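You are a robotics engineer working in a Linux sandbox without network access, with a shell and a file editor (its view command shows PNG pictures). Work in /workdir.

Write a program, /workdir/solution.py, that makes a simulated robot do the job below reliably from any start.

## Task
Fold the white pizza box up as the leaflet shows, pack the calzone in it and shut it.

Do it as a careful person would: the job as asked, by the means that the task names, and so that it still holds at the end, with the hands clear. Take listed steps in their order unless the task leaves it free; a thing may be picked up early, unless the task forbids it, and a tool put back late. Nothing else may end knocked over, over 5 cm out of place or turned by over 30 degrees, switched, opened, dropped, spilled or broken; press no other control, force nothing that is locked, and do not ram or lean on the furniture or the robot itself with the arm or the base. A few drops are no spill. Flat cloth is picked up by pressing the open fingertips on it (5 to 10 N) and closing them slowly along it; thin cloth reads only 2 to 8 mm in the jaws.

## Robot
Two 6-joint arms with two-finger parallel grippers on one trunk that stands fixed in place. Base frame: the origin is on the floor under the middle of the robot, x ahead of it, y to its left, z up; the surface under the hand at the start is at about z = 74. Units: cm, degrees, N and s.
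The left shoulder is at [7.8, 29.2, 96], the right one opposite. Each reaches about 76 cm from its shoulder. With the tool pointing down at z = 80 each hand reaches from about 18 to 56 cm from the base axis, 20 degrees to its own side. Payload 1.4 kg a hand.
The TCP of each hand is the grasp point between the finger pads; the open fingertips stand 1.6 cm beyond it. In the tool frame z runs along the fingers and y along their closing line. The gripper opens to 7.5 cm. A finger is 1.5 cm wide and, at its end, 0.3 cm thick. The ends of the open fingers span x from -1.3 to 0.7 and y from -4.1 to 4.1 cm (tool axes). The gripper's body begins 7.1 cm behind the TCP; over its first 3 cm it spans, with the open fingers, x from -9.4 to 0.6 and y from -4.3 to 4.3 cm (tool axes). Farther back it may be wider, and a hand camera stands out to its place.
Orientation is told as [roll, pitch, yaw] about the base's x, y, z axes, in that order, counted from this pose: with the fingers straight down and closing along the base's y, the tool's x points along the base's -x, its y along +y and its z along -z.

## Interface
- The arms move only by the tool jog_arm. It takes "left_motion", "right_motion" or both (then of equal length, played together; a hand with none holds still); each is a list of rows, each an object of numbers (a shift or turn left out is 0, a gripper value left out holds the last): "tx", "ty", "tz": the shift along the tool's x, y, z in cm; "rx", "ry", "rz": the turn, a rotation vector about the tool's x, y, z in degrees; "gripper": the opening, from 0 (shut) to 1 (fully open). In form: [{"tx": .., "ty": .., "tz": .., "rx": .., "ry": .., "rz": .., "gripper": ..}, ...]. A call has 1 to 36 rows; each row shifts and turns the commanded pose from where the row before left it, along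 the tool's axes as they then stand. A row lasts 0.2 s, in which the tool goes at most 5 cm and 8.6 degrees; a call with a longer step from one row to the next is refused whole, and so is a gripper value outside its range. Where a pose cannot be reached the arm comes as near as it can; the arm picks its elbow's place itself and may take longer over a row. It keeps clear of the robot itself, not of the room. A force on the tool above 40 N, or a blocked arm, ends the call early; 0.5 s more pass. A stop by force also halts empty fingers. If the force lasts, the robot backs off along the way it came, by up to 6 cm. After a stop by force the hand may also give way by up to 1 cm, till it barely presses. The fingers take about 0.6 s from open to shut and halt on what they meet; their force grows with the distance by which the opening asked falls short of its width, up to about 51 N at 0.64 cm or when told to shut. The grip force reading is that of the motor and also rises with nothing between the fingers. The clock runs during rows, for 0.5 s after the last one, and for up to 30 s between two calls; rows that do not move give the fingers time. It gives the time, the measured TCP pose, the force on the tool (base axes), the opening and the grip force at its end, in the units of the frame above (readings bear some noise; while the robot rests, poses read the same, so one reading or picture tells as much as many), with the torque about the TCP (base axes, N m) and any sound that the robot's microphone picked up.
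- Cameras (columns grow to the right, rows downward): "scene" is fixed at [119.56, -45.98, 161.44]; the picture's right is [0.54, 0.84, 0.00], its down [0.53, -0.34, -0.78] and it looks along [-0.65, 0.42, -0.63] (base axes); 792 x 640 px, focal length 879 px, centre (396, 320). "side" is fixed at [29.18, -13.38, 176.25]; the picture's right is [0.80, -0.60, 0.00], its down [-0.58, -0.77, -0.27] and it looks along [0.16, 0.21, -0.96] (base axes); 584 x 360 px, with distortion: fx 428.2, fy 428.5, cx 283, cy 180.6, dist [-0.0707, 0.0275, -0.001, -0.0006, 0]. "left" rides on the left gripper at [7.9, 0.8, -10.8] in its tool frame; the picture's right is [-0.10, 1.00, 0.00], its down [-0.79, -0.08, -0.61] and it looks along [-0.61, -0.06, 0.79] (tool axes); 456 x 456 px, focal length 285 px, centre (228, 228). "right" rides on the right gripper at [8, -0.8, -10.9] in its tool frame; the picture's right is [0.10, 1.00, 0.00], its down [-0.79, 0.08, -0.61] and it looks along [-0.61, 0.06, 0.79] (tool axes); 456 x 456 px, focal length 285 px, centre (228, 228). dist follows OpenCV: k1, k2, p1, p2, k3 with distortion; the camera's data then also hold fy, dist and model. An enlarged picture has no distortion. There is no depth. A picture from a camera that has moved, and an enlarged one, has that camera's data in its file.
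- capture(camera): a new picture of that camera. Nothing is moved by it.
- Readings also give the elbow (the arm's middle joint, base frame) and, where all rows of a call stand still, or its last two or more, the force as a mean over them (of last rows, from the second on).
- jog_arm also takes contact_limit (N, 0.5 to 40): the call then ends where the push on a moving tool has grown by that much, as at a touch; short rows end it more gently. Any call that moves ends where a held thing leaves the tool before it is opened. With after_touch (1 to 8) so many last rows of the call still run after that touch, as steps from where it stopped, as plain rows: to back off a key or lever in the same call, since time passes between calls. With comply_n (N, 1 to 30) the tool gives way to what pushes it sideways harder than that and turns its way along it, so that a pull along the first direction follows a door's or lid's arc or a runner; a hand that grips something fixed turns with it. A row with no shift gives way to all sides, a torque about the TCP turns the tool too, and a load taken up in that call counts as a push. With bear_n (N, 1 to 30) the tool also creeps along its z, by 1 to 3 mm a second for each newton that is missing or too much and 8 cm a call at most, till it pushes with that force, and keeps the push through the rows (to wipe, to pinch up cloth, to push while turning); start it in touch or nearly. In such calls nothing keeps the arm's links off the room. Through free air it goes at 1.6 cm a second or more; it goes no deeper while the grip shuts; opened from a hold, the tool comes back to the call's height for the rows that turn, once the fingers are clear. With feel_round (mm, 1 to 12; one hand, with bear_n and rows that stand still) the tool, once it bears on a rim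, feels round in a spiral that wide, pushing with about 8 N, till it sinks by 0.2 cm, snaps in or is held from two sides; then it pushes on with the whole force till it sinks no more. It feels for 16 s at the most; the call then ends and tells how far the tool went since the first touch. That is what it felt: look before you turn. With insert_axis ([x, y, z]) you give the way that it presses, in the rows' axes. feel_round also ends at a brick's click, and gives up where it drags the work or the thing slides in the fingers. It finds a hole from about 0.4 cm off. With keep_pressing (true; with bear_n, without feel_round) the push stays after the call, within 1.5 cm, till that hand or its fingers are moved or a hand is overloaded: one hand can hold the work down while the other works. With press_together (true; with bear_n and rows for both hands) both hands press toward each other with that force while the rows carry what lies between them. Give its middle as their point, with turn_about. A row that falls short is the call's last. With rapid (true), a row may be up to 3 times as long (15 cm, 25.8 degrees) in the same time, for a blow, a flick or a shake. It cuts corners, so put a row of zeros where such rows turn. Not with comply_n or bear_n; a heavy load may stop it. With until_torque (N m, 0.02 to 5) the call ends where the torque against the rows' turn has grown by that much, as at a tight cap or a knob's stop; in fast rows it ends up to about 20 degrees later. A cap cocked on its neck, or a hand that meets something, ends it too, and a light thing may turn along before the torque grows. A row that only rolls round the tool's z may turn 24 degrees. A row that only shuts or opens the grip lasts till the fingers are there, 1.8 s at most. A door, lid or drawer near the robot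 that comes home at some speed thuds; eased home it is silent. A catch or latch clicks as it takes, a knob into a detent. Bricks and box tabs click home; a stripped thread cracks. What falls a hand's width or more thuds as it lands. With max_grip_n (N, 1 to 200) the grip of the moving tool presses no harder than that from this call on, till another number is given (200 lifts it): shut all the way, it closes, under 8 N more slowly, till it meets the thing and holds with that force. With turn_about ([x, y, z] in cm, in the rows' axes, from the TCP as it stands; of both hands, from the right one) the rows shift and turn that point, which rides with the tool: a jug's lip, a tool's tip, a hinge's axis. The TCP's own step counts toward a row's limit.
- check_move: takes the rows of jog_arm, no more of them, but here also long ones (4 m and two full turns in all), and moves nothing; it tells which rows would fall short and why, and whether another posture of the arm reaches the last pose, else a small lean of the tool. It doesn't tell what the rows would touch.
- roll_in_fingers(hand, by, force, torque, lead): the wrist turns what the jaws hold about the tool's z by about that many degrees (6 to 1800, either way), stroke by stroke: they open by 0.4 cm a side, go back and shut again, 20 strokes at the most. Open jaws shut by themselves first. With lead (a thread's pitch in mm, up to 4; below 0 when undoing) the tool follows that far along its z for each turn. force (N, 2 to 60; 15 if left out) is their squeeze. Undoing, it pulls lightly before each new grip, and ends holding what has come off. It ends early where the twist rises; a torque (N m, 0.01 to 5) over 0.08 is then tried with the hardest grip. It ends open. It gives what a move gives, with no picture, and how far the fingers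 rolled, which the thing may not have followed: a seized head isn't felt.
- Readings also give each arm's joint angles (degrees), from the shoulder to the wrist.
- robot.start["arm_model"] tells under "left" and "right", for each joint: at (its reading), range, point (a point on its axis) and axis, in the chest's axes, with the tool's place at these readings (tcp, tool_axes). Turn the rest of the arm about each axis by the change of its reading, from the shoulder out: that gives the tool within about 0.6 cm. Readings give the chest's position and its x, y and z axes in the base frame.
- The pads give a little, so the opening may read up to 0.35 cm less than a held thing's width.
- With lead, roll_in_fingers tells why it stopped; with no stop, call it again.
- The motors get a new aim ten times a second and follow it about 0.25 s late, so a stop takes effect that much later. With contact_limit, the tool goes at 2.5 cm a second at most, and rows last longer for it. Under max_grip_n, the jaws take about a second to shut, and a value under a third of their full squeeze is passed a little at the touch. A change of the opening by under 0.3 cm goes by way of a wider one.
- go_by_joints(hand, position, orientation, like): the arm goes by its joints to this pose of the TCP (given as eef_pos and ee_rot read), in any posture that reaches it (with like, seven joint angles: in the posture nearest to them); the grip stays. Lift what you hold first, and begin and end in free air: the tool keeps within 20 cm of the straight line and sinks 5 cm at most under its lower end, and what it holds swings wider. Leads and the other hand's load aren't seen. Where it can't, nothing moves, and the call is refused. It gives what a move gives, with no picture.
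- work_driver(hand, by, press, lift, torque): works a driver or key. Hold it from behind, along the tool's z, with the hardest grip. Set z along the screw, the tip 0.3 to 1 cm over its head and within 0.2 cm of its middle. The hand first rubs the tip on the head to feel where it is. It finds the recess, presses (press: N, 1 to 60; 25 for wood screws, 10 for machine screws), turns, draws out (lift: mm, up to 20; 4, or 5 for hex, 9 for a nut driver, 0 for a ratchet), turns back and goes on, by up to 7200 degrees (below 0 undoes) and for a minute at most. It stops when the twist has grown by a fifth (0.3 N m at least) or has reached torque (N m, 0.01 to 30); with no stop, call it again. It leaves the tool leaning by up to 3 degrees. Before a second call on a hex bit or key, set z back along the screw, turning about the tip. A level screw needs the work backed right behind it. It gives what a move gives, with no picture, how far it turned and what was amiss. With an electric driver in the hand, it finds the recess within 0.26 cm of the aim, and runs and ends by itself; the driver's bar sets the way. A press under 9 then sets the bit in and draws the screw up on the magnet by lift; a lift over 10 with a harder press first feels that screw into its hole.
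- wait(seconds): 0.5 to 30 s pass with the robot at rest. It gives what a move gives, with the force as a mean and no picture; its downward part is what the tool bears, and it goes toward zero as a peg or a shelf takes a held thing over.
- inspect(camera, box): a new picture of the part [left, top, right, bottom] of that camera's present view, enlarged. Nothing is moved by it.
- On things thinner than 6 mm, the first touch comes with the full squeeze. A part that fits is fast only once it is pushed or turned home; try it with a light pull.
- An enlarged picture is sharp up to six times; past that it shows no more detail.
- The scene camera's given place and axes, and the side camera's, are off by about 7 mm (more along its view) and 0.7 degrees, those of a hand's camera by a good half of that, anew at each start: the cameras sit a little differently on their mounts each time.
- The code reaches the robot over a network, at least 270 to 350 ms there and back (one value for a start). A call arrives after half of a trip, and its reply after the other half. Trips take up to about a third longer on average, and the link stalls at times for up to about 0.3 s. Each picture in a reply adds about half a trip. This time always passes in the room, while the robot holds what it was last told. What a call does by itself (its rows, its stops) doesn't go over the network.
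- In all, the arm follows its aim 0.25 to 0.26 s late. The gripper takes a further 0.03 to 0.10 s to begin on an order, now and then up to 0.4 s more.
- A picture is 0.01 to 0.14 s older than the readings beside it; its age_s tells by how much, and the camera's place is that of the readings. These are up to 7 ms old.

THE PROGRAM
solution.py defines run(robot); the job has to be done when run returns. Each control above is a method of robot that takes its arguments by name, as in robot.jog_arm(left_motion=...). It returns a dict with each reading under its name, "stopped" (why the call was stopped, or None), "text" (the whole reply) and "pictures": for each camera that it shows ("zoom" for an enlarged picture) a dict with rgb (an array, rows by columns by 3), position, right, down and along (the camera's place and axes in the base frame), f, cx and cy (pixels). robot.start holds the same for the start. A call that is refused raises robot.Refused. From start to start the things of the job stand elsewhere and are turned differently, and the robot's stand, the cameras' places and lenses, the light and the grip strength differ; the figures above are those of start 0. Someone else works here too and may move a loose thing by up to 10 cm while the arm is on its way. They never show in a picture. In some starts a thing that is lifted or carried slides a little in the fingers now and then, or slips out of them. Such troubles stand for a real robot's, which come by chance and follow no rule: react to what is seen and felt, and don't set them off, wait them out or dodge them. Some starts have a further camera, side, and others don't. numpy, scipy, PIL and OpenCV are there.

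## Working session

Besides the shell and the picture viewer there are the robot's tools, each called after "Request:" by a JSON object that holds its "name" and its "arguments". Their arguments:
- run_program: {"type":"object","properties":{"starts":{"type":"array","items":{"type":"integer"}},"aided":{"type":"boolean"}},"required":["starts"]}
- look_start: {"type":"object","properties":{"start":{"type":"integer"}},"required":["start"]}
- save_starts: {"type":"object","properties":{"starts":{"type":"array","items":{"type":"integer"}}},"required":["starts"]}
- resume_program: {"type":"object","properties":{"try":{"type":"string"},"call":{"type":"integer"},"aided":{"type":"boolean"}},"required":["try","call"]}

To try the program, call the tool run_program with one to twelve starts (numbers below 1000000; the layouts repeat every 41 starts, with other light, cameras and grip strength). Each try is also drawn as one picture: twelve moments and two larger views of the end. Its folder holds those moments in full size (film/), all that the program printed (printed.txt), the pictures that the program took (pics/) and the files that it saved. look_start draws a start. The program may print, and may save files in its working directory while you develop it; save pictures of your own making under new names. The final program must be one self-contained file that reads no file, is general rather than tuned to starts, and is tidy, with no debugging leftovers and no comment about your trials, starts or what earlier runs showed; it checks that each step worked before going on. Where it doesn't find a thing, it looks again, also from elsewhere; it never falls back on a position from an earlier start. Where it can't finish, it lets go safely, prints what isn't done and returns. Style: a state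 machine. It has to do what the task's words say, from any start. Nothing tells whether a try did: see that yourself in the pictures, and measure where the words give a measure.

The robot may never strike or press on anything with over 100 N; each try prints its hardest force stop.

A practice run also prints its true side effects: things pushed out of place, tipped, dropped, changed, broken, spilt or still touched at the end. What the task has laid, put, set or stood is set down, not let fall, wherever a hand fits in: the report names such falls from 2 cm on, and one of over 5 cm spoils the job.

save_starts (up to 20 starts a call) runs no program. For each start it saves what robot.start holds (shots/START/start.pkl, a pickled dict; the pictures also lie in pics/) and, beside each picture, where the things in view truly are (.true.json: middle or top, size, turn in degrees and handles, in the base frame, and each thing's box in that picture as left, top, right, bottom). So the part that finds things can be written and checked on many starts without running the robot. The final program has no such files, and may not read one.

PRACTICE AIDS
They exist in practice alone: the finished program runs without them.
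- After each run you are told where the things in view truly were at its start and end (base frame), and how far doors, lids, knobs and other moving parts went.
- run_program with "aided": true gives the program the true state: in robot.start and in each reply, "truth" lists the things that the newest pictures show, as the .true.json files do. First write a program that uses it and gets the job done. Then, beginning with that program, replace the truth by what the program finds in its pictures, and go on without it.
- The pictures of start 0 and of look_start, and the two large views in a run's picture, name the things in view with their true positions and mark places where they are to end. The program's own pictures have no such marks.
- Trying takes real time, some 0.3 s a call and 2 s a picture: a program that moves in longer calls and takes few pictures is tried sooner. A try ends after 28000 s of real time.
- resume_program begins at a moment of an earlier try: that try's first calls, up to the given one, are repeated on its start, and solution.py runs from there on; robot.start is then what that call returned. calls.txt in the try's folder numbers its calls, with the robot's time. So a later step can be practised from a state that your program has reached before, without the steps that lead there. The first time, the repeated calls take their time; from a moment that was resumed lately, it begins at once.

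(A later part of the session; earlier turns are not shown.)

```bash
cd /workdir; cat src/k_job.py
```

```text
# ---------------------------------------------------------------- the job

EARS = [f'{side} {end} ear' for end in ENDS for side in SIDES]
WINGS = [f'{side} lid wing' for side in SIDES]
SIDE_WALLS = [f'{side} side' for side in SIDES]
RAISED = {'front wall': 51, 'wall top': 3, 'inner wall': 27}
SPRUNG = {'front wall': 52, 'wall top': 36, 'inner wall': 76}
SHUT = {'back wall': 88, 'lid': 93, 'lid flap': 86, **dict.fromkeys(WINGS, 90)}
AJAR = {'back wall': 42, 'lid': 19}
CREASED = 18
SOFT_GRIP = 5
# What each state is to bring about, and how often it may be entered.
STATES = {
    'survey': ('finding the blank, the leaflet and the board', 3),
    'calibrate': ('measuring the arms against the blank', 3),
    'crease_front': ('creasing the inner wall', 9),
    'raise_sides': ('raising the side walls', 20),
    'fold_ears': ('folding the ears in', 16),
    'square_sides': ('setting the side walls upright', 20),
    'raise_front': ('raising the front wall', 8),
    'roll_front': ('rolling the inner wall in and latching it', 9),
    'fold_flap': ('folding the flap of the lid', 10),
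    'fold_wings': ('folding the wings of the lid', 22),
    'raise_lid': ('raising the back wall and the lid', 7),
    'pack': ('packing the calzone', 9),
    'shut_lid': ('shutting the lid', 7),
    'finish': ('clearing the hands', 3),
    'recover': ('getting clear and finding the box again', 25)}


class Job(Worker):
    """The state machine. Each state takes one step, looks at the outcome and names the state that follows."""

    def __init__(self, robot):
        super().__init__(robot)
        self.views, self.strokes, self.interrupted = [], Counter(), 'survey'

    def run(self, state='survey'):
        visits = Counter()
        while state:
            visits[state] += 1
            if visits[state] > STATES[state][1]:
                return self.give_up(self.interrupted if state == 'recover' else state)
            try:
                following = getattr(self, state)()
            except (Trouble, self.hands.robot.Refused) as trouble:
                print(f'Trouble while {STATES[state][0]}: {trouble}')
                self.interrupted = self.interrupted if state == 'recover' else state
                self.whim += 0.7
                following = 'recover'
            if 'recover' not in (state, following):
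                self.whim = 0.0
            state = following
        print('The box is folded, the calzone is in it and the lid is shut.')

    def give_up(self, state):
        with suppress(Trouble, self.hands.robot.Refused):
            self.let_go()
        left = list(STATES)[list(STATES).index(state):-2] or [state]
        print('Not done: ' + '; '.join(STATES[name][0] for name in left) + '.')

    def recover(self):
        self.let_go()
        if self.edge:
            self.look(self.box, self.handled)
        return self.interrupted

    def survey(self):
        """Find the blank and what stands round it, from more lookouts if the first are not enough."""
        views = []
        for k, posture in enumerate(LOOKOUTS):
            views += self.lookout(posture)
            if k in (0, 3):
                views += [self.eyes.take(camera) for camera in self.eyes.fixed]
            self.box = self.eyes.find_blank(views) if k else None
            if self.box and self.find_things(views):
                self.views = views
                return 'calibrate'
        raise Trouble('they are not all to be seen')

    def find_things(self, views):
        views = [view.without(map(self.box.outline, NAMES)) for view in views]
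        self.leaflet, self.board = find_leaflet(views), find_board(views)
        return self.leaflet is not None and self.board is not None

    def calibrate(self):
        """Each hand looks at the blank from many sides, which tells how its arm and its camera err."""
        views, targets = self.views, self.box.at(np.array([0, -9, 9, 0, 0]), np.array([0, 0, 0, -12, 18]))
        points = edges_of(self.box, self.box.middle + Z * 99).points
        for hand in HANDS:
            plans = [plan for plan in self.outlooks(hand, targets, (24, 32), 300) if self.in_sight(plan, points).sum() > 70]
            for plan in tour(plans, self.hands.joints(hand), 8):
                with suppress(Trouble):
                    self.approach(plan)
                    views.append(self.eyes.take(hand, self.screens))
                    self.box = self.eyes.align(views, views[-1:], self.box)
                    for each in HANDS:
                        self.hands.settle(each)
        views = [view for view in views if self.eyes.shows(view, self.box)]
        if min(sum(view.camera == hand for view in views) for hand in HANDS) < 4 or not self.find_things(views):
            return 'survey'
        self.box = self.eyes.align(views, [], self.box)
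        self.edge = find_edge([view.without(map(self.box.outline, NAMES), self.things) for view in views], self.box, self.leaflet[2] + 90)
        self.views = []
        return 'crease_front' if self.edge else 'survey'

    def crease_front(self):
        """The inner wall's edge is bent up now, while a hand still has room to pinch it."""
        if sum(self.box.angles[name] for name in FRONT) > CREASED:
            return 'raise_sides'
        self.break_crease('inner wall')
        return 'crease_front'

    def wanting(self, names, angle, ease):
        """Those of these creases that are not folded far enough; each stroke on one lowers the demand."""
        return [name for name in names if self.box.angles[name] < angle - ease * min(self.strokes[name], 3)]

    def raise_sides(self):
        for name in self.wanting(SIDE_WALLS, 86, 4)[:1]:
            if self.box.angles[name] < CREASED:
                self.break_crease(name)
            else:
                self.sweep(partial(side_sweep, name=name, top=162 + 3 * min(self.strokes[name], 2)), name, 25, 89)
                self.strokes[name] += 1
            return 'raise_sides'
        return 'fold_ears'

    def fold_ears(self):
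        names, hands = self.wanting(EARS, 88, 3), self.hands
        if not names:
            return 'square_sides'
        name = min(names, key=lambda name: self.choose(ear_sweep(self.box, name))[0])
        hand, path, _ = self.begin(partial(ear_sweep, name=name))
        self.come_down(hand, path)
        hands.move(hand, path[2:4], 1.0)
        hands.track({hand: path[4:-2]}, 4)
        hands.wait(15)
        hands.move(hand, path[-2:], 1.5)
        hands.settle(hand)
        self.strokes[name] += 1
        self.look(self.box.folded({name: 92}), [PANELS[name].parent, name])
        return 'fold_ears'

    def square_sides(self):
        """A side wall that leans out holds its ear too high for the inner wall to roll over it."""
        for name in SIDE_WALLS:
            if self.box.angles[name] < 87 - 3 * self.strokes['upright', name]:
                hand, path, _ = self.begin(partial(uprighting, name=name))
                self.hold_wall(hand, path)
                self.strokes['upright', name] += 1
                self.look(self.box.folded({name: 90}), [name])
                return 'square_sides'
        return 'raise_front'

    def raise_front(self):
        hands = self.hands
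        if self.box.angles['front wall'] > 35:
            return 'roll_front'
        hand, path, _ = self.begin(front_raise, lambda box: front_roll(box.folded(RAISED)))
        self.come_down(hand, path)
        hands.move(hand, path[2:5], 1.0)
        hands.track({hand: path[5:]})
        hands.wait(10)
        end = path[-1]._replace(force=NO_FORCE)
        hands.move(hand, [end._replace(tip=end.tip + Z * up - self.box.v * out) for up, out in ((1.5, 1), (3, 4), (3, 8))], 1.5)
        hands.settle(hand)
        self.look(self.box.folded(RAISED), ['front wall'])
        return 'raise_front'

    def roll_front(self):
        """Roll the inner wall in, squeeze the double wall flat, and press on its top until the tabs click home."""
        hands = self.hands
        if self.box.latched:
            return 'fold_flap'
        hand, path, _ = self.begin(front_roll)
        wall, clicks = path[-1], hands.clicks
        self.come_down(hand, path)
        hands.move(hand, path[2:4], 1.0)
        hands.track({hand: path[4:6]}, 6)
        for pose in path[6:-2]:
            if hands.track({hand: [pose]}, 8, free=self.box.v, max_grip_n=25)[2] < -2:
                break
        for lean, down in ((0, 26), (0, 31), (-10, 31), (-16, 31), (0, 35)):
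            astride = 0.5 < hands.opening(hand) < 3.2 and hands.pose(hand)[0][2] < wall.tip[2] + 2.2
            if not astride or hands.clicks >= clicks + 2:
                break
            grip = wall._replace(axes=turn(self.box.u, lean) @ wall.axes, force=NO_FORCE)
            loosened = [shut_jaws(grip, hands.opening(hand) + 0.4)] * 4 * (down > 26)
            if not hands.play({hand: loosened + [grip] * 7}, max_grip_n=FULL_GRIP) and 0.5 < hands.opening(hand) < 1.25:
                pressing = wall._replace(force=-Z * down, spot=HEEL)
                hands.play({hand: [pressing] * 6}, max_grip_n=4)
                hands.play({hand: [shut_jaws(pressing, 1.3)] * 6})
        loose = hands.goal[hand]._replace(gap=hands.opening(hand) + 2, force=NO_FORCE, tip=hands.pose(hand)[0] + Z * 0.7)
        hands.move(hand, [loose] * 4 + [loose._replace(tip=loose.tip + Z * 7)], max_grip_n=FULL_GRIP)
        hands.settle(hand)
        if hands.clicks >= clicks + 2:
            self.look(self.box.folded(LATCHED))
        else:
            self.look(self.box.folded(LATCHED if hands.clicks > clicks else SPRUNG), ['front wall'])
        for name in SIDE_WALLS:
            self.strokes['upright', name] = 0
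        return 'roll_front' if self.box.latched else 'square_sides'

    def flap_wanting(self):
        return self.wanting(['lid flap'], 54, 3)

    def fold_flap(self):
        """The flap is folded only part of the way, as its spring is what holds the lid shut."""
        if self.box.angles['lid flap'] < CREASED:
            self.break_crease('lid flap')
        elif self.flap_wanting():
            self.sweep(partial(lid_sweep, name='lid flap', top=113 + 5 * min(self.strokes['lid flap'], 3)), 'lid flap', 3, 62)
            self.strokes['lid flap'] += 1
        else:
            return 'fold_wings'
        return 'fold_flap'

    def fold_wings(self):
        names = self.wanting(WINGS, 92, 1)
        if not names:
            return 'fold_flap' if self.flap_wanting() else 'raise_lid'
        name = max(names, key=self.box.angles.get)
        if self.box.angles[name] < CREASED:
            self.break_crease(name)
        else:
            self.sweep(partial(lid_sweep, name=name, top=165 + 3 * min(self.strokes[name], 2)), name, 25, 94)
            self.strokes[name] += 1
        return 'fold_wings'

    def raise_lid(self):
        hands = self.hands
        if self.box.slope > 8:
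            return 'pack'
        hand, path, _ = self.begin(hoist)
        hands.move(hand, path[1:2], 2)
        hands.move(hand, path[2:3] * 5, max_grip_n=12)
        hands.move(hand, [pose._replace(force=Z * 2) for pose in path[3:-2]], 1.5)
        hands.wait(8)
        hands.move(hand, path[-4:-6:-1], 1.5)
        loose = shut_jaws(path[-5], 2.5)
        hands.move(hand, [loose] * 4 + [loose._replace(tip=loose.tip + Z * 8)], max_grip_n=FULL_GRIP)
        hands.settle(hand)
        self.look(self.box.folded({'back wall': 14, 'lid': -2.5}), ['back wall'])
        return 'raise_lid'

    def see_calzone(self, views, near, span):
        """Where the calzone lies, on the board, on the table or in the box; None if these views do not show it."""
        place = find_calzone(views, near, span)
        if place is None:
            return None
        foot = np.r_[place[:2], TABLE]
        in_box = np.abs((foot - self.box.middle) @ self.box.axes).max() < 8
        return Lie(foot + Z * (CARD if in_box else BOARD * (block_gap(foot, board_blocks(self.board)[:1]) < 0)), place[2])

    def locate_calzone(self):
        """Find the calzone with the fixed cameras or from the lookouts, then from close above."""
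        views = [self.eyes.take(camera) for camera in (*self.eyes.fixed, *HANDS)]
        calzone = self.see_calzone(views, (self.board + self.box.middle) / 2, 32)
        if calzone is None:
            for hand in HANDS:
                self.travel(hand, mirrored(LOOKOUTS[2], hand), JAWS)
            views = [self.eyes.take(camera) for camera in (*self.eyes.fixed, *HANDS)]
            calzone = self.see_calzone(views, (self.board + self.box.middle) / 2, 32)
        if calzone is None:
            raise Trouble('the calzone is not to be seen')
        board = find_board(views, self.board, 14)
        self.board = self.board if board is None else board
        return self.see_calzone(views, calzone.foot, 2) or calzone

    def pack_plans(self, calzone, box):
        """The cost of packing the calzone in a box, and the best plans to pick it up and to put it down."""
        best, beside = (np.inf, None, None), [board_blocks(self.board)[0], calzone_block(calzone)]
        for arm in self.arms.values():
            for pick in feasible(arm, pick_ways(calzone), leaflet_blocks(self.leaflet), box.blocks(), beside, 6):
                for put in feasible(arm, put_ways(box, pick.path[2], calzone), leaflet_blocks(self.leaflet), box.blocks(), most=1):
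                    best = min(best, (pick.cost / 3 + put.cost, pick, put), key=lambda plans: plans[0])
        return best

    def pack(self):
        hands = self.hands
        calzone = self.locate_calzone()
        if np.abs((calzone.foot - self.box.middle) @ self.box.axes).max() < 4.5:
            self.contents = [calzone_block(calzone)]
            return 'shut_lid'
        self.arrange(lambda box, _: self.pack_plans(calzone, box)[0])
        _, pick, put = self.pack_plans(calzone, self.box)
        if pick is None:
            raise Trouble('no arm reaches both the calzone and the box')
        hand = pick.hand
        self.make_way(pick)
        self.make_way(put)
        self.approach(pick)
        view = self.eyes.take(hand)
        rise = Z * board_rise(view, self.board)
        view.position = view.position - rise
        seen = self.see_calzone([view], calzone.foot, 4)
        if seen is None or np.linalg.norm(seen.foot - calzone.foot) > 3.5 or abs(wrap(seen.yaw - calzone.yaw, 180)) > 20:
            return 'pack'
        calzone = Lie(seen.foot, calzone.yaw + wrap(seen.yaw - calzone.yaw, 180) / 2)
        path = nearest_path(pick_ways(calzone), pick.path[1], rise)
        self.come_down(hand, path)
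        hands.track({hand: path[2:3]}, 3)
        grip = shut_jaws(hands.goal[hand])
        grip = grip._replace(force=grip.force - Z * 1.5)
        hands.move(hand, [shut_jaws(grip, JAWS)] * 3 + [grip] * 9, max_grip_n=SOFT_GRIP)
        hands.move(hand, [shut_jaws(path[3])], 1.5, max_grip_n=SOFT_GRIP)
        if hands.opening(hand) > 2:
            self.travel(hand, put.q[0], 0, SOFT_GRIP)
        if hands.opening(hand) > 2:
            path = nearest_path(put_ways(self.box, path[2]._replace(tip=path[2].tip - rise), calzone), put.path[1], 0)
            hands.move(hand, [shut_jaws(pose) for pose in path[1:3]], 1.5, max_grip_n=SOFT_GRIP)
            hands.move(hand, path[3:4] * 4 + path[4:], 2)
        hands.settle(hand)
        return 'pack'

    def shut_lid(self):
        """One hand brings the lid over from behind while the other tucks its flap in behind the front wall."""
        hands = self.hands
        if self.box.slope > 172:
            return 'finish'
        hand, path, tuck = self.begin(shut)
        other, over = OTHER[hand], len(path) - len(TUCK)
        self.come_down(hand, path)
        hands.move(hand, path[2:4], 1.0)
        if np.linalg.norm(hands.track({hand: path[4:over]}, 3, jam=1.3)) > 1.3:
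            self.back_off(hand, path[:over])
            raise Trouble('a wing has caught on a side wall')
        both = {hand: path[over:], other: tuck[5:]}
        hands.move(other, tuck[4:6], 2)
        if np.linalg.norm(hands.track({each: both[each][1:TUCKED] for each in HANDS}, 6, 1.0, jam=1.5)) > 1.5:
            self.back_off(hand, path[:over])
            raise Trouble('the flap does not go in behind the front wall')
        hands.play({each: [pose for pose in both[each][TUCKED:] for _ in range(2)] for each in HANDS}, 1.5)
        hands.move(other, tuck[:1])
        hands.settle(other)
        self.pin = None
        self.back_off(hand, path[:over])
        hands.wait(10)
        self.look(self.box.folded(SHUT), ['back wall', 'lid flap'])
        return 'shut_lid'

    def back_off(self, hand, path):
        """Let the lid spring open again, with the hand that pushed it going back along its path."""
        here = np.argmin([np.linalg.norm(pose.tip - self.hands.pose(hand)[0]) for pose in path])
        self.hands.move(hand, [pose._replace(force=NO_FORCE) for pose in path[here:6:-1]] + path[:1], 1.8)
        self.hands.settle(hand)
        self.box = self.box.folded(AJAR)

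    def finish(self):
        for hand in HANDS:
            self.travel(hand, mirrored(PARKING[1], hand), 0)
        self.look(self.box, ['back wall'])
        return None if self.box.slope > 172 else 'shut_lid'


def tour(plans, start, count):
    """Some of the plans, with postures as unlike as can be, in an order that keeps the ways between them short."""
    postures, chosen = np.array([start] + [plan.q[0] for plan in plans]), [0]
    apart = np.linalg.norm((postures[:, None] - postures) * [1.5, 1.5, 1.5, 1, 1, 0.5], axis=-1)
    for _ in range(min(count, len(plans))):
        chosen.append(apart[chosen].min(0).argmax())
    order = [chosen.pop(0)]
    while chosen:
        order.append(chosen.pop(apart[order[-1], chosen].argmin()))
    return [plans[k - 1] for k in order[1:]]


def run(robot):
    Job(robot).run()
```

```bash
cd /workdir; cat src/g_folds.py
```

```text
# ---------------------------------------------------------------- strokes on the card

HEEL_TILT = 26


def ray(out, fold, degrees):
    """The way that a panel points from its crease when it is folded so far."""
    degrees = np.asarray(degrees, float)[..., None]
    return out * cos(degrees) + fold * sin(degrees)


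def pinch_ways(box, name, places=(0, -3, 3)):
    """One fingertip presses on the card while the other pinches a flat panel's edge up, which breaks its crease."""
    hinge, out, _ = box.crease(name)
    along = np.cross(out, Z)
    rolls = np.array([-3, -3, -3, -3, 0, 15, 30, 45, 45, 45, 0])
    rises = np.array([HOVER, 2, 0, 0, 0, 0, 0, 0, 0.5, 2.5, HOVER])
    forces = -Z * np.array([0, 0, 0, 18, 18, 18, 18, 18, 0, 0, 0])[:, None]
    tips, axes, cost = [], [], []
    for place, tilt, flip in itertools.product(places, range(-40, 41, 10), (1, -1)):
        upright = tool(leaning(along, tilt), out * flip)
        middle = hinge + along * place + out * (width(name) + 0.6 - JAWS / 2) + Z * 0.75 * abs(sin(tilt))
        inner = middle - out * JAWS / 2 + Z * CARD / 2
        rolled = turn(along, np.maximum(rolls, 0) * (rises < HOVER))
        tips.append(inner + apply(rolled, middle - inner) + Z * rises[:, None] + out * np.r_[[0] * 9, 1, 2][:, None])
        axes.append(turn(along, rolls) @ upright)
        cost.append((tilt / 25) ** 2 + (place / 5) ** 2)
    return Ways(np.array(tips), np.array(axes), np.full(len(rolls), JAWS), forces, np.array(cost))


def sweep_ways(box, name, top, push, places=(0, -3, 3)):
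    """Shut fingers take the raised edge of a panel up on their flank, and then over its crease with their tip."""
    hinge, out, _ = box.crease(name)
    edge, begin = width(name), box.angles[name]
    axes = attitudes((15, 25, 35, 45, 55))
    wedge = overhang(axes, -out)
    axes, wedge = axes[wedge > 0], wedge[wedge > 0]
    angles = np.r_[[begin] * 4, np.arange(begin, top - 8, 13), top]
    rays, normals = ray(out, Z, angles), ray(out, Z, angles + 90)
    flank = np.maximum(angles, 90 - wedge[:, None])
    facing = ray(out, Z, flank + 90)
    lap = np.clip(edge * sin(begin) - 0.45 - bulge(axes, -Z), 0.3, 1.2)[:, None] + 0 * angles
    tips = hinge + rays * edge - ray(out, Z, flank) * lap[..., None] - normals * CARD / 2
    tips = tips - facing * bulge(axes[:, None], facing)[..., None]
    tips[:, :4] += out * np.array([1.8, 1.8, 1.3, 0.3])[:, None] + Z * np.array([HOVER - 1, 2, 0, 0])[:, None]
    forces = normals * np.interp(angles, (begin, begin + 20), (1, push))[:, None]
    forces = (forces - rays * np.interp(angles, (35, 80), (2.0, 0))[:, None]) * (np.arange(len(angles)) > 3)[:, None]
    tips = tips + (np.cross(out, Z) * np.array(places)[:, None])[:, None, None]
    cost = ((wedge - 10) / 15) ** 2 + (lean_of(axes) / 45) ** 2 + (np.array(places)[:, None] / 5) ** 2
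    return Ways(tips.reshape(-1, len(forces), 3), np.tile(axes, (len(places), 1, 1))[:, None], np.zeros(len(forces)),
                forces, cost.ravel())


def ear_ways(box, name, top=158, push=2.0):
    """A fingertip takes an ear round low down, where its push does not tip the side wall over."""
    hinge, out, fold = box.crease(name)
    up = np.cross(out, fold) * np.sign(np.cross(out, fold)[2])
    angles = np.r_[[min(box.angles[name], 60)] * 3, np.linspace(min(box.angles[name], 60), top, 11), top, top]
    backs = np.r_[2.2, 2.2, 1.6, [0] * 11, 1.5, 2.5]
    normals, rays = ray(out, fold, angles + 90), ray(out, fold, angles)
    contact = hinge + rays * 4.4 + up * 1.5
    contact[:, 2] = TABLE + np.maximum(contact[:, 2] - TABLE - 0.3, 1.2) + np.r_[HOVER, 2.5, [0] * 12, 0.5, HOVER - 1]
    base = attitudes((0, 15, 30, 45), 8, 12)[:, None]
    wanted = np.interp(angles, (60, 100, 130), (-18, -12, 0))
    tilt = np.zeros((len(base), len(angles)))
    spindles = np.cross(-up, normals)
    for _ in range(4):
        axes = Rotation.from_rotvec(np.radians(tilt)[..., None].reshape(-1, 1) * np.tile(spindles, (len(base), 1)))
        axes = axes.as_matrix().reshape(tilt.shape + (3, 3)) @ base
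        tilt = np.maximum(tilt + wanted - overhang(axes, normals), 0)
    behind = CARD / 2 + backs + bulge(axes, normals) + 3.8 * np.tan(np.radians(np.maximum(-overhang(axes, normals), 0)))
    tips = contact - normals * behind[..., None] + Z * bulge(axes, -Z)[..., None]
    forces = normals * push * (backs == 0)[:, None]
    cost = (lean_of(axes).max(1) / 40) ** 2 + (tilt.max(1) / 40) ** 2
    cost += (np.minimum(overhang(axes, normals), 0) ** 2).mean(1) / 12 ** 2
    return Ways(tips, axes, np.zeros(len(angles)), forces, cost)


def inner_edge(box, wall, top, inner):
    """The middle of the inner wall's edge, with the three front creases folded so far."""
    axes, shift = box.folded({'front wall': wall, 'wall top': top, 'inner wall': inner}).frame('inner wall')
    return shift + axes @ [0, -20.37, -CARD / 2]


def raise_ways(box, places=(0, -3, 3)):
    """Shut fingers wedge in deep under the inner wall and lift the front wall by it."""
    wall, top, inner = (box.angles[name] for name in FRONT)
    stages = [(wall, top, inner)] * 4 + [(wall, top + 5, max(inner + 5, 39 - top))]
    stages += [(angle, top + 10, max(inner + 10, np.interp(angle, (0, 22), (34, 50)) - top))
               for angle in (6, 13, 22, 35, 50, 65, 80, 92) if angle > wall + 3]
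    walls, slopes = np.array(stages)[:, 0], np.sum(stages, 1)
    axes = attitudes((15, 25, 35, 45, 55))
    wedge = overhang(axes, box.v)
    axes, wedge = axes[wedge > 8], wedge[wedge > 8]
    flank = np.maximum(slopes, 90 - wedge[:, None])
    facing = ray(-box.v, Z, flank + 90)
    edges = np.array([inner_edge(box, *stage) for stage in stages])
    lap = (edges[:, 2] - TABLE - 0.5 - bulge(axes, -Z)[:, None]) / sin(np.minimum(flank, 90))
    tips = edges - ray(-box.v, Z, flank) * np.minimum(lap, 4.0)[..., None]
    tips -= facing * bulge(axes[:, None], facing)[..., None]
    tips[:, :4] += -box.v * np.array([1.8, 1.8, 1.3, 0.3])[:, None] + Z * np.array([HOVER, 2, 0, 0])[:, None]
    forces = ray(-box.v, Z, walls + 110) * np.interp(walls, (0, 13), (2, 4.5))[:, None]
    forces[:5] = 0
    tips = tips + (box.u * np.array(places)[:, None])[:, None, None]
    cost = ((wedge - 22) / 15) ** 2 + (lean_of(axes) / 45) ** 2 + (np.array(places)[:, None] / 5) ** 2
    return Ways(tips.reshape(-1, len(forces), 3), np.tile(axes, (len(places), 1, 1))[:, None], np.zeros(len(forces)),
                forces, cost.ravel())


# The leading fingertip's v and height, the lean of the tool, the opening, and the push inward and downward.
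ROLL = [(-9.0, 7.8, 26, 4.1, 1.5, 0), (-7.0, 7.6, 26, 4.1, 2, 0), (-5.6, 6.6, 24, 4.1, 3, 1), (-5.6, 5.3, 18, 4.0, 3, 3),
        (-6.0, 4.2, 10, 3.4, 3, 3), (-6.8, 3.2, 4, 2.5, 3, 3), (-7.7, 2.5, 0, 1.5, 3, 3), (-8.3, 2.2, 0, 0, 2, 2),
        (-8.7, 2.0, 0, 0, 0, 10)]
# If the inner wall hangs over already, the trailing finger pushes the front wall upright first.
OVERHUNG = [(-9.8, 13.5, 28, 7, 0, 0), (-9.8, 10, 28, 7, 0, 0), (-9.6, 7.4, 28, 7, 0, 0), (-8.0, 7.3, 28, 7, 1, 0),
            (-5.6, 7.3, 28, 7, 3, 0), (-3.5, 7.4, 28, 7, 3, 0), (-5.3, 6.1, 24, 4.5, 3, 1)]


def roll_ways(box):
    """One finger rolls the inner wall over the ears and down; then the other closes in on the front wall.

    The hand works near one end of the wall and is tilted, so that its heel comes down on the other end at last.
    """
    flank = max(box.angles['front wall'] + box.bend, 80)
    touch = inner_edge(box, *(box.angles[name] for name in FRONT)) - ray(-box.v, Z, flank) * 2.3
    clear = touch - ray(-box.v, Z, flank + 90) * 2.2
    rows = [((point - box.middle) @ box.v, point[2] - TABLE, *ROLL[0][2:4], 0, 0)
            for point in (clear + Z * 5, clear + Z * 2, clear, touch)] + ROLL
    vs, heights, leans, gaps, inward, downward = np.transpose(OVERHUNG + ROLL[3:] if box.bend > 75 else rows)
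    closing = ray(box.v, Z, leans)
    tips = box.at(0, vs, heights) - closing * gaps[:, None] / 2
    return Ways(np.array([tips + box.u * 5 * s for s in (1, -1)]),
                np.array([tool(leaning(box.v, leans), -closing * s) @ turn(Y, HEEL_TILT) for s in (1, -1)]),
                gaps, box.v * inward[:, None] - Z * downward[:, None], np.zeros(2))


def spots_on(box, us, vs, best, more=()):
    us, vs = np.array(list(itertools.product(us, vs)) + list(more)).T
    return pin_ways(box.at(us, vs, CARD), (np.hypot(us - best[0], vs - best[1]) / 8) ** 2)


def middle_of(box):
    return box.at(np.array([-5, 5]), 0)


def pinch(box, name):
    hinge, out, _ = box.crease(name)
    ways = pinch_ways(box, name)
    ways = clear_of(ways, [box.blocks(carried_by(name))] * len(ways.gaps), 0.8)
    return Stroke(box, ways, None, carried_by(name), (), hinge + out * np.array([[-2], [width(name) + 1]]))


def side_sweep(box, name, top):
    s = PANELS[name].out[0]
    return Stroke(box, sweep_ways(box, name, top, 5), spots_on(box, [s, -s, -3 * s], [-5, 0, 5], (-2 * s, 0)),
                  carried_by(name), (), middle_of(box))


def ear_sweep(box, name):
    side = PANELS[name].parent
    s, e = PANELS[side].out[0], PANELS[name].out[1]
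    pins = spots_on(box, [-4.5, 0, 4.5], [-5 * e, 0, 4 * e], (0, 0), [(-4 * s, 12 * e), (-4, -12 * e), (4, -12 * e)])
    return Stroke(box, ear_ways(box, name), pins, carried_by(side), (), middle_of(box))


def front_pins(box):
    return spots_on(box, [-4, 0, 4], [1, 3, 5], (0, 2))


def front_raise(box):
    touched = FRONT + ['left front ear', 'right front ear']
    return Stroke(box, raise_ways(box), front_pins(box), touched, (), middle_of(box))


def front_roll(box):
    touched = FRONT + ['left front ear', 'right front ear', 'left side', 'right side']
    borne = np.array([np.r_[middle_of(box), [box.at(-6 * s, -7)]] for s in (1, -1)])
    return Stroke(box, roll_ways(box), front_pins(box), touched, (), borne)


def uprighting(box, name):
    return Stroke(box, carry_ways([box], name, 102), None, carried_by(name), (), middle_of(box))


def lid_sweep(box, name, top):
    out = PANELS[name].out
    middle = PANELS[name].hinge - out * 9.5
    spots = [(middle + out * a + np.cross(out, Z) * b)[:2] for a in (-3, 0, 1.5) for b in (-4, 0, 4)]
    pins = spots_on(box, [], [], middle[:2], spots)
    return Stroke(box, sweep_ways(box, name, top, 5), pins, [name], (), box.at(*np.array([middle, PANELS[name].hinge]).T))


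def lid_stages(box, slopes):
    """The box with its lid at these slopes: the back wall rises first, then the lid's own crease gives."""
    wall, lid = box.angles['back wall'], box.angles['lid']
    return [box.folded({'back wall': min(slope - lid, 90), 'lid': max(lid, slope - 90)})
            for slope in np.maximum(slopes, wall + lid)]


def hoist_ways(box, top=58):
    """The jaws take a standing wing and lift the lid by it; the wing turns between the pads."""
    slopes = np.maximum(np.r_[0, 0, 0, np.linspace(0, top, 7)[1:], top, top], box.slope)
    stages = lid_stages(box, slopes)
    gaps = np.r_[3, 3, [0] * 7, 2.5, 2.5]
    tips, axes, cost = [], [], []
    for side, far, first, last, flip in itertools.product(SIDES, (21.5, 24), range(-40, 21, 15), range(-20, 31, 10), (1, -1)):
        frames = [stage.frame(f'{side} lid wing') for stage in stages]
        poses = np.array([tool(leaning(box.v, lean), normal[:, 2] * flip) for lean, (normal, _) in
                          zip(np.interp(slopes, (0, top), (first, last)), frames)])
        way = np.array([shift + normal @ [10.2 * SIDES[side], far, 0] for normal, shift in frames])
        way[0] += Z * (HOVER - 1)
        way[-1] -= poses[-1][:, 2] * 4
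        tips.append(way)
        axes.append(poses)
        cost.append((first / 35) ** 2 + (last / 60) ** 2)
    ways = Ways(np.array(tips), np.array(axes), gaps, np.zeros((len(slopes), 3)), np.array(cost))
    return clear_of(ways, [stage.blocks(['left lid wing', 'right lid wing']) for stage in stages], 0)


# The slope of the lid, the force that holds it down, the angle of its flap, and the force that holds that in.
TUCK = np.array([(158, 1.2, 0, 0), (158, 1.2, 0, 0.5), (158, 1.5, 75, 2), (158, 2, 88, 3), (158, 2.5, 100, 3.5),
                 (158, 3, 110, 4), (161, 3, 110, 4), (164, 3, 109, 4), (167, 5, 0, 4), (171, 6, 0, 3),
                 (174, 6, 0, 0), (178, 6, 0, 0), (180, 6, 0, 0)])
BENT, TUCKED = 8, 10


def push_ways(box):
    """Shut fingers come from behind the lid and push it shut, with their flank on its edge and then with their tip."""
    begin = box.slope
    slopes = np.r_[[begin] * 3, np.arange(begin, TUCK[0, 0] - 4, 10), TUCK[:1, 0], TUCK[:, 0]]
    edges = np.array([shift + axes @ [0, 31.79, -CARD / 2] for axes, shift in
                      (stage.frame('lid') for stage in lid_stages(box, slopes))])
    axes = attitudes((15, 25, 35, 45, 55))
    wedge = overhang(axes, -box.v)
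    axes, wedge = axes[wedge > 10], wedge[wedge > 10]
    flank = np.maximum(slopes, 90 - wedge[:, None])
    facing = ray(box.v, Z, flank + 90)
    tips = edges - ray(box.v, Z, flank) * np.minimum(edges[:, 2:] - TABLE - 1.2, 3.5)
    tips -= facing * bulge(axes[:, None], facing)[..., None]
    behind = np.maximum((box.outline('lid flap') @ box.v).max() + 2.2 - tips[:, 0] @ box.v, 3)
    tips[:, :3] += box.v * (behind[:, None] * [1, 1, 0] + [0.5, 0, 1.2])[..., None] + Z * np.array([8, 0, 0])[:, None]
    forces = ray(box.v, Z, slopes + 90) * np.r_[0, 0, 0, 0, [1.2] * (len(slopes) - len(TUCK) - 4), TUCK[:, 1]][:, None]
    cost = ((wedge - 30) / 25) ** 2 + (lean_of(axes) / 45) ** 2
    return clear_of(Ways(tips, axes[:, None], np.zeros(len(forces)), forces, cost), [box.blocks()] * 2)


def tuck_ways(box):
    """Shut fingertips back the front wall while the lid comes over; then they are a shoehorn for its flap.

    They move along with the flap's edge, which would stick on their flank rather than slide.
    """
    slopes, _, angles, pushes = TUCK[:BENT].T
    axes = attitudes((15, 25, 35, 45), 12, 18)
    wedge = overhang(axes, box.v)
    axes, wedge = axes[(wedge > 5) & (wedge < 28)], wedge[(wedge > 5) & (wedge < 28)]
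    stages = [stage.folded({'lid flap': max(angle, box.angles['lid flap'])}) for stage, angle in zip(lid_stages(box, slopes), angles)]
    edges = np.array([shift + turned @ [0, 36.25, -CARD / 2] for turned, shift in (stage.frame('lid flap') for stage in stages)])
    tips = edges - Z + box.v * np.tan(np.radians(wedge))[:, None, None]
    tips[:, 0] -= box.v * 1.5
    backing = box.at(0, np.array([-13.5, -12.3, -9.9, -9.4, -11.5]), [10.5, 3.2, 3.2, 3.2, 6.5]) + 0 * tips[:, :1]
    leaving = tips[:, -1:] - axes[:, None, :, 2] * np.array([0, 0.4, 2, 4, 6])[:, None]
    tips = np.concatenate([backing, tips, leaving], 1) - box.v * bulge(axes, box.v)[:, None, None]
    forces = ray(box.v, Z, 15) * np.r_[[0] * 5, TUCK[:, 3]][:, None]
    cost = ((wedge - 14) / 12) ** 2 + (lean_of(axes) / 45) ** 2 + 2.5 * (axes[..., 0] @ box.v) ** 2
    coming = [block for stage in lid_stages(box, np.linspace(105, slopes[0], 8)) for block in stage.blocks(firm_of(['lid']))]
    return clear_of(Ways(tips, axes[:, None], np.zeros(len(forces)), forces, cost), [[]] * 3 + [coming], 0.8)


def hoist(box):
    return Stroke(box, hoist_ways(box), spots_on(box, [-4, 0, 4], [-4, -1, 2], (0, -1)), carried_by('lid'), (),
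                  middle_of(box), lid_stages(box, [65])[0].blocks())


def shut(box):
    return Stroke(box, push_ways(box), tuck_ways(box), carried_by('lid'), (), middle_of(box),
                  box.blocks(FRONT))


BOARD = 1.2
# Where the calzone lies: the middle of its underside, and the bearing of its length.
Lie = namedtuple('Lie', 'foot yaw')


def calzone_block(calzone):
    return Block(calzone.foot + Z * 1.5, turn(Z, calzone.yaw), np.array([6.2, 2.8, 1.5]))


def pick_ways(calzone):
    """The jaws come down on both long sides of the calzone, and lift it."""
    choices = np.array(list(itertools.product((0, -1.5, 1.5), (0, -12, 12), range(-60, 61, 10), range(-24, 25, 6), (0, 180))))
    place, skew, tilt, lean, flip = choices.T
    axes = turn(Z, calzone.yaw + skew) @ turn(X, lean) @ turn(Y, tilt) @ turn(Z, flip) @ DOWN
    low = 0.35 + JAWS / 2 * np.abs(axes[:, 2, 1]) + 0.75 * np.abs(axes[:, 2, 0])
    tips = calzone.foot + level(calzone.yaw) * place[:, None] + Z * low[:, None] + axes[..., 2] * [0.8, 0.8, 0]
    back = unit(Z - axes[..., 2])
    tips = np.stack([tips + back * 7.5, tips + back * 3, tips, tips + back * 8], 1)
    cost = (place / 2) ** 2 + (skew / 14) ** 2 + (tilt / 45) ** 2 + (lean / 9) ** 2
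    return Ways(tips, axes[:, None], np.full(4, JAWS), np.zeros((4, 3)), cost)


def put_ways(box, grip, calzone):
    """The calzone, which lay there when it was gripped so, goes down on the base in any direction."""
    rolls = turn(Z, np.arange(0, 360, 10))
    spots = box.at(0, np.array([0, -1.2, 1.2]), CARD)
    tips = spots[:, None] + apply(rolls, grip.tip - calzone.foot)
    tips = tips[:, :, None] + Z * np.array([9.5, 2, 0, 0, 9.5])[:, None]
    axes = np.tile(rolls @ grip.axes, (len(spots), 1, 1))[:, None]
    return Ways(tips.reshape(-1, 5, 3), axes, np.array([5.5, 5.5, 5.5, JAWS, JAWS]), np.zeros((5, 3)),
                np.repeat([0, 0.5, 0.5], len(rolls)))
```

```bash
cd /workdir; cat src/j_work.py src/d_hands.py
```

```text
# ---------------------------------------------------------------- looking and doing

LOOKOUTS = np.array([(swing, -22, 100, 85, 90, 0) for swing in (0, -40, -20, 20)], float)
# The line of sight, in a hand camera's axes, to the part of its picture that the fingers leave free.
FREE_SIGHT = unit([0, -0.36, 1])


def mirrored(q, hand):
    return q * [1 if hand == 'left' else -1, 1, 1, 1, 1, 1]


def shut_jaws(pose, gap=0.0):
    return pose._replace(gap=gap)


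class Worker(Bench):
    """The bench with eyes: it finds things, and aims each stroke by what it sees just before."""

    def __init__(self, robot):
        super().__init__(Hands(robot))
        self.eyes = Eyes(self.hands)
        self.contents, self.handled = [], []

    def lookout(self, posture):
        """Both arms go to a posture that is high and near their shoulders; gives their pictures from there."""
        paths = {hand: [Pose(*arm.pose(q), JAWS, NO_FORCE) for q in np.linspace(self.hands.joints(hand), mirrored(posture, hand), 9)[1:]]
                 for hand, arm in self.arms.items()}
        trouble = self.hands.play(paths, 4.5)
        if trouble:
            raise Trouble(f'the arms were stopped: {trouble}')
        for hand in HANDS:
            self.hands.settle(hand)
        return [self.eyes.take(hand) for hand in HANDS]

    def outlooks(self, hand, targets, distances, most=40):
        """Plans for a hand to have one of the targets in the free part of its camera's picture."""
        axes = attitudes((0, 20, 40), 8, 12)
        position, camera = self.eyes.mounted(hand, np.zeros(3), axes)
        tips = np.array([target - position - camera @ FREE_SIGHT * distance for target in targets for distance in distances])
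        axes = np.tile(axes, (len(tips), 1, 1))
        tips = tips.reshape(-1, 3)
        high = tips[:, 2] > TABLE + HOVER
        ways = Ways(tips[high, None], axes[high, None], np.zeros(1), np.zeros((1, 3)), self.random.random(high.sum()))
        room = [block._replace(half=block.half + 2) for block in self.things + self.box.blocks()]
        return feasible(self.arms[hand], ways, room, [], most=most)

    def in_sight(self, plan, points):
        """Which of these points the camera has in the free part of its picture at a plan's start."""
        position, axes = self.eyes.mounted(plan.hand, *plan.path[0][:2])
        local = (points - position) @ axes
        x, y = (local[:, :2] / np.maximum(local[:, 2:], 0.01)).T
        return (np.abs(x) < 0.76) & (y > -0.76) & (y < np.minimum(np.abs(x) - 0.25, 0.3))

    def view_from_elsewhere(self, box, names, views):
        """A hand's picture of some panels, from another side than these views."""
        target = np.concatenate([box.outline(name) for name in names]).mean(0)
        sides = unit(np.array([view.position for view in views if view.camera in HANDS] + [target - Z]) - target)

        def merit(plan):
            position = self.eyes.mounted(plan.hand, *plan.path[0][:2])[0]
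            edges = edges_of(box, position, NAMES if 'base' in names else names)
            return (np.sqrt(edges.weights @ self.in_sight(plan, edges.points)) * min(1 - (sides @ unit(position - target)).max(), 0.15)
                    / (1 + np.abs(plan.q[0] - self.hands.joints(plan.hand)).max() / 200))

        plans = [plan for hand in HANDS for plan in self.outlooks(hand, [target], (22, 30), 25)]
        if not plans:
            raise Trouble('no hand can look at the box')
        plan = max(plans, key=merit)
        self.approach(plan)
        return self.eyes.take(plan.hand, self.screens)

    @property
    def screens(self):
        """What may stand between a camera and the box."""
        return leaflet_blocks(self.leaflet) + self.contents

    def fixed_views(self, box, margin):
        points = box.rim()
        return [self.eyes.take(camera, self.screens, points + unit(points - box.middle) * margin) for camera in self.eyes.fixed]

    def look(self, expected, loose=()):
        """Find the box, which should be as expected but for its loose creases; look from elsewhere until that is sure."""
        self.unpin()
        self.box, self.handled = expected, loose
        views = [self.eyes.take(hand, self.screens) for hand in HANDS] + self.fixed_views(expected, 3)
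        fit = self.eyes.locate(views, expected, loose)
        if 'base' in fit.unsure:
            views = views[:2] + self.fixed_views(expected, 14)
            fit = self.eyes.search(views, expected, loose)
        for _ in range(3):
            if not fit.unsure:
                break
            if 'base' not in fit.unsure:
                self.box = fit.box
            views.append(self.view_from_elsewhere(self.box, fit.unsure, views))
            fit = self.eyes.search(views, expected, loose) if 'base' in fit.unsure else self.eyes.locate(views, expected, loose, fit.box)
        if 'base' in fit.unsure:
            raise Trouble('the box is not to be seen')
        self.box, self.handled = fit.box, []

    def aim(self, plan, ways):
        """With a hand at a plan's start, see that the box is still there; gives the plan's path for the box as it is."""
        def changed(fit):
            change = np.abs(numbers_of(fit.box) - numbers_of(self.box))
            return 'base' in fit.unsure or change.max() > 15 or np.linalg.norm(change[:2]) > 1.5

        views = [self.eyes.take(plan.hand, self.screens)]
        fit = self.eyes.locate(views, self.box, shift=0.4)
        if fit.unsure or changed(fit):
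            views += [self.eyes.take(OTHER[plan.hand], self.screens)] + self.fixed_views(self.box, 3)
            fit = self.eyes.locate(views, self.box, shift=0.4)
        if changed(fit):
            raise Trouble('the box is not as it was')
        self.box = fit.box
        view, first = views[0], plan.path[1]
        astray = view.slack[3:] + np.cross(np.radians(view.slack[:3]), first.tip - view.pivot)
        return nearest_path(ways(self.box), first, -astray)

    def arrange(self, rate):
        """Take the box, if need be, to a place for which rate(box, limit) is low."""
        for _ in range(3):
            goal = self.better_place(rate)
            if not goal:
                return
            for _ in range(5):
                if self.move_box(self.roads().to(goal)):
                    break
            if rate(self.box, np.inf) < EASY + 2:
                return

    def move_box(self, road):
        """Take the box along a road as far as one hold allows. Tells whether that was all the way."""
        for count in sorted({min(len(road), count) for count in (20, 16, 13, 10, 8, 6, 5, 4, 3, 2)} - {1}, reverse=True):
            plans = self.carry_plans(road[:count]) or self.slide_plans(road[:count])
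            if plans and max(plan.cost for plan in plans) < 3 + 18 / count:
                (self.slide if len(plans) > 1 else self.carry)(plans)
                self.look(road[count - 1])
                return count == len(road)
        if len(road) > 1:
            raise Trouble('the arms cannot move the box from there')
        return True

    def carry(self, plans):
        plan, = plans
        self.make_way(plan)
        self.approach(plan)
        self.hold_wall(plan.hand, self.aim(plan, self.carried(plan)))

    def hold_wall(self, hand, path):
        """Grip a standing wall, take it along a path and let go of it."""
        self.hands.move(hand, path[1:2], 2)
        self.hands.move(hand, path[2:3] * 5 + path[3:-2], 1.5, max_grip_n=30)
        self.hands.move(hand, path[-2:-1] * 4 + path[-1:], 2)
        self.hands.settle(hand)

    def carried(self, plan):
        """A plan's ways as they are for a box that lies a little differently."""
        middle = self.box.middle
        return lambda box: plan.ways._replace(tips=plan.ways.tips + box.middle - middle)

    def slide(self, plans):
        hands = self.hands
        self.make_way(plans[0])
        for plan in plans:
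            self.approach(plan)
        self.aim(plans[0], self.carried(plans[0]))
        for part, pace in ((slice(1, 2), 3), (slice(2, 4), 1.5), (None, 0), (slice(-2, None), 3)):
            if part is None:
                hands.track({plan.hand: with_drag(plan.path[3:-2]) for plan in plans}, free=Z)
            elif hands.play({plan.hand: plan.path[part] for plan in plans}, pace):
                raise Trouble('sliding the box was stopped')
            if pace == 3:
                for hand in HANDS:
                    hands.settle(hand)

    def begin(self, stroke, *later):
        """Get ready for stroke(box): the box within reach for it and later ones, one hand holding it if need be.

        Gives the other hand, which is then at the stroke's start, its path, and the path of the one that holds.
        """
        hands, held = self.hands, None
        self.arrange(partial(self.rate, (stroke, *later)))
        _, work, pin = self.choose(stroke(self.box))
        if work is None:
            raise Trouble('the arms do not reach there')
        self.make_way(pin or work)
        if pin:
            self.approach(pin)
            pin.path = held = self.aim(pin, lambda box: stroke(box).pins)
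            hands.move(pin.hand, held[1:2])
            hands.settle(pin.hand)
            self.pin = pin
            hands.move(pin.hand, held[2:4], 1.5)
        self.approach(work)
        path = self.aim(work, lambda box: stroke(box).ways)
        touched = stroke(self.box).touched
        self.handled = ['front wall'] if 'front wall' in touched else ['back wall'] if 'lid' in touched else touched
        return work.hand, path, held

    def come_down(self, hand, path):
        self.hands.move(hand, path[1:2])
        self.hands.settle(hand)

    def break_crease(self, name):
        """Pinch a flat panel's edge up."""
        hands = self.hands
        hand, path, _ = self.begin(partial(pinch, name=name))
        self.come_down(hand, path)
        hands.move(hand, [path[2], path[3], path[3]], 1.0)
        hands.move(hand, [shut_jaws(pose) for pose in path[3:4] * 5 + path[4:8]], 1.5, max_grip_n=14)
        hands.move(hand, [path[7]._replace(force=path[7].force * 0.3)] * 5 + path[8:], 2.5, max_grip_n=FULL_GRIP)
        hands.settle(hand)
        self.look(self.box.folded({name: 22}), [name])

    def sweep(self, stroke, name, hold, rest):
        """Fold a panel well past where it is to rest, hold it there, and let it spring back."""
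        hands = self.hands
        hand, path, _ = self.begin(stroke)
        self.come_down(hand, path)
        hands.move(hand, path[2:5], 1.0)
        hands.track({hand: path[5:]})
        hands.wait(hold)
        back = [pose._replace(force=NO_FORCE, tip=pose.tip - unit(pose.force) * 0.3) for pose in path[:6:-1]]
        hands.move(hand, back + path[:1], 1.8)
        hands.settle(hand)
        self.look(self.box.folded({name: rest}), carried_by(name))

    def let_go(self):
        """Take both hands out of whatever they are in, and up."""
        for hand in sorted(HANDS, key=lambda hand: bool(self.pin and self.pin.hand == hand)):
            gap = self.hands.opening(hand)
            self.hands.settle(hand, gap + 1.5 if gap > 0.15 else 0)
            here = self.hands.goal[hand]
            rise = TABLE + HOVER + 1.5 - here.tip[2]
            if rise > 2:
                out = here._replace(tip=here.tip - here.axes[:, 2] * min(rise, 3))
                self.hands.play({hand: [here] * 4 + [out, out._replace(tip=np.r_[out.tip[:2], here.tip[2] + rise])]}, 2, max_grip_n=FULL_GRIP)
                self.hands.settle(hand)
        self.pin = None


def nearest_path(ways, pose, shift):
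    """Of some ways, the one whose second pose is nearest to this, shifted."""
    axes = np.broadcast_to(ways.axes, ways.tips.shape + (3,))
    k = np.argmin(np.linalg.norm(ways.tips[:, 1] - pose.tip, axis=-1) + 10 * np.linalg.norm(axes[:, 1] - pose.axes, axis=(1, 2)))
    return [Pose(*pose) for pose in zip(ways.tips[k] + shift, axes[k], ways.gaps, ways.forces)]


# ---------------------------------------------------------------- moving the hands

# The point between the fingertips, the tool's axes, the opening, the force to press with and the spot that presses.
Pose = namedtuple('Pose', 'tip axes gap force spot', defaults=[FINGERTIPS])
FULL_GRIP = 200
SLIPPED = 'left the tool'


def between(a, b, share):
    axes = a.axes @ from_vector(to_vector(a.axes.T @ b.axes) * share)
    return Pose(a.tip + (b.tip - a.tip) * share, axes, b.gap, a.force + (b.force - a.force) * share, b.spot)


def tcp(tip, axes):
    return tip - TIP * axes[..., 2]


class Hands:
    """Takes the fingertips along paths in the room, allowing for the arms' errors and their give."""

    def __init__(self, robot):
        self.robot, self.reply, self.clicks = robot, robot.start, 0
        self.arms = {hand: Arm(robot.start, hand) for hand in HANDS}
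        self.aim, self.goal = {}, {}
        for hand in HANDS:
            self.settle(hand, self.opening(hand))

    def note(self, reply):
        if 'left_joint angles' in reply:
            self.reply = reply
        self.clicks += sum(line.count('click') for line in reply['text'].splitlines() if line.startswith('heard'))
        return reply

    def read(self, hand):
        return self.arms[hand].angles(self.reply[f'{hand}_joint angles'])

    def joints(self, hand):
        return self.read(hand) + self.arms[hand].error(self.read(hand))

    def pose(self, hand):
        return self.arms[hand].pose(self.joints(hand))

    def opening(self, hand):
        return self.reply[f'{hand}_grip_width']

    def shells(self, hand):
        return self.arms[hand].shells(self.joints(hand), self.opening(hand), self.goal[hand].force)

    def settle(self, hand, gap=None):
        """Take the place where a free hand has come to rest as the one that it is told to be at."""
        self.aim[hand] = self.arms[hand].pose(self.read(hand))
        self.goal[hand] = Pose(*self.pose(hand), self.goal[hand].gap if gap is None else gap, NO_FORCE)

    def wait(self, seconds):
        for part in np.diff(np.r_[np.arange(0, seconds, 30), seconds]):
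            self.note(self.robot.wait(seconds=float(max(part, 0.5))))

    def play(self, paths, pace=3.0, **options):
        """Take one hand or both through lists of poses, at up to pace cm a row. Tells why they stopped short."""
        last = {hand: self.goal[hand] for hand in paths}
        steps = {hand: [] for hand in paths}
        for poses in zip(*paths.values()):
            count = max(self.rows_for(last[hand], pose, pace) for hand, pose in zip(paths, poses))
            for hand, pose in zip(paths, poses):
                steps[hand] += [between(last[hand], pose, k / count) for k in range(1, count + 1)]
                last[hand] = pose
        rows = self.rows(steps)
        self.goal.update(last)
        for first in range(0, len(rows[next(iter(rows))]), 36):
            reply = self.note(self.robot.jog_arm(
                **{f'{hand}_motion': rows[hand][first:first + 36] for hand in rows}, **options))
            trouble = reply['stopped'] or ('out of reach' if 'out of reach' in reply['text'] else None)
            if trouble:
                for hand in paths:
                    self.settle(hand, self.opening(hand))
                return trouble
        return None

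    def move(self, hand, path, pace=3.0, **options):
        trouble = self.play({hand: path}, pace, **options)
        if trouble and SLIPPED in trouble:
            trouble = self.play({hand: path[-1:]}, pace, **options)
        if trouble and SLIPPED not in trouble:
            raise Trouble(f'the {hand} hand was stopped: {trouble}')

    def track(self, paths, most=8.0, pace=1.5, free=NO_FORCE, jam=np.inf, **options):
        """Follow paths against a load, pushing the harder (by up to most N) the more the fingertips lag.

        Along the direction free the paths' own force is kept. Ends early where a hand lags by more than jam.
        Gives the greatest lag at the end.
        """
        across = np.eye(3) - np.outer(free, free)
        extra, lags = dict.fromkeys(paths, NO_FORCE), {}
        for poses in zip(*paths.values()):
            for _ in range(3):
                trouble = self.play({hand: [pose._replace(force=pose.force + extra[hand])]
                                     for hand, pose in zip(paths, poses)}, pace, **options)
                if trouble and SLIPPED not in trouble:
                    raise Trouble(f'a hand was stopped: {trouble}')
                for hand, pose in zip(paths, poses):
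                    lags[hand] = across @ (pose.tip - self.pose(hand)[0])
                    push = extra[hand] + 0.7 * np.linalg.solve(self.arms[hand].give(self.joints(hand)), lags[hand])
                    push = across @ push
                    extra[hand] = push * min(1, most / (np.linalg.norm(push) + 1e-9))
                lag = max(lags.values(), key=np.linalg.norm)
                if np.linalg.norm(lag) < 0.55:
                    break
            if np.linalg.norm(lag) > jam:
                break
        return lag

    @staticmethod
    def rows_for(a, b, pace):
        shift = max(np.linalg.norm(b.tip - a.tip), np.linalg.norm(tcp(b.tip, b.axes) - tcp(a.tip, a.axes)))
        swing = np.linalg.norm(to_vector(a.axes.T @ b.axes))
        return int(max(shift / pace, swing / min(8, 3.5 * pace), np.linalg.norm(b.force - a.force) / 4)) + 1

    def command(self, hand, pose):
        arm = self.arms[hand]
        return Pose(*arm.pose(arm.told(arm.solve(pose.tip, pose.axes)[0], pose.force, pose.spot)), pose.gap, NO_FORCE)

    def rows(self, steps):
        rows = {hand: [] for hand in steps}
        aims = {hand: [self.command(hand, pose) for pose in poses] for hand, poses in steps.items()}
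        for poses in zip(*aims.values()):
            begin = {hand: Pose(*self.aim[hand], 0, NO_FORCE) for hand in steps}
            count = max(self.rows_for(begin[hand], pose, 4.8) for hand, pose in zip(steps, poses))
            for hand, pose in zip(steps, poses):
                for k in range(1, count + 1):
                    (tip, axes), new = self.aim[hand], between(begin[hand], pose, k / count)
                    step = np.r_[axes.T @ (tcp(new.tip, new.axes) - tcp(tip, axes)), to_vector(axes.T @ new.axes),
                                 np.clip(pose.gap / JAWS, 0, 1)]
                    rows[hand].append(dict(zip(('tx', 'ty', 'tz', 'rx', 'ry', 'rz', 'gripper'), step.round(4).tolist())))
                    self.aim[hand] = new.tip, new.axes
        return rows
```

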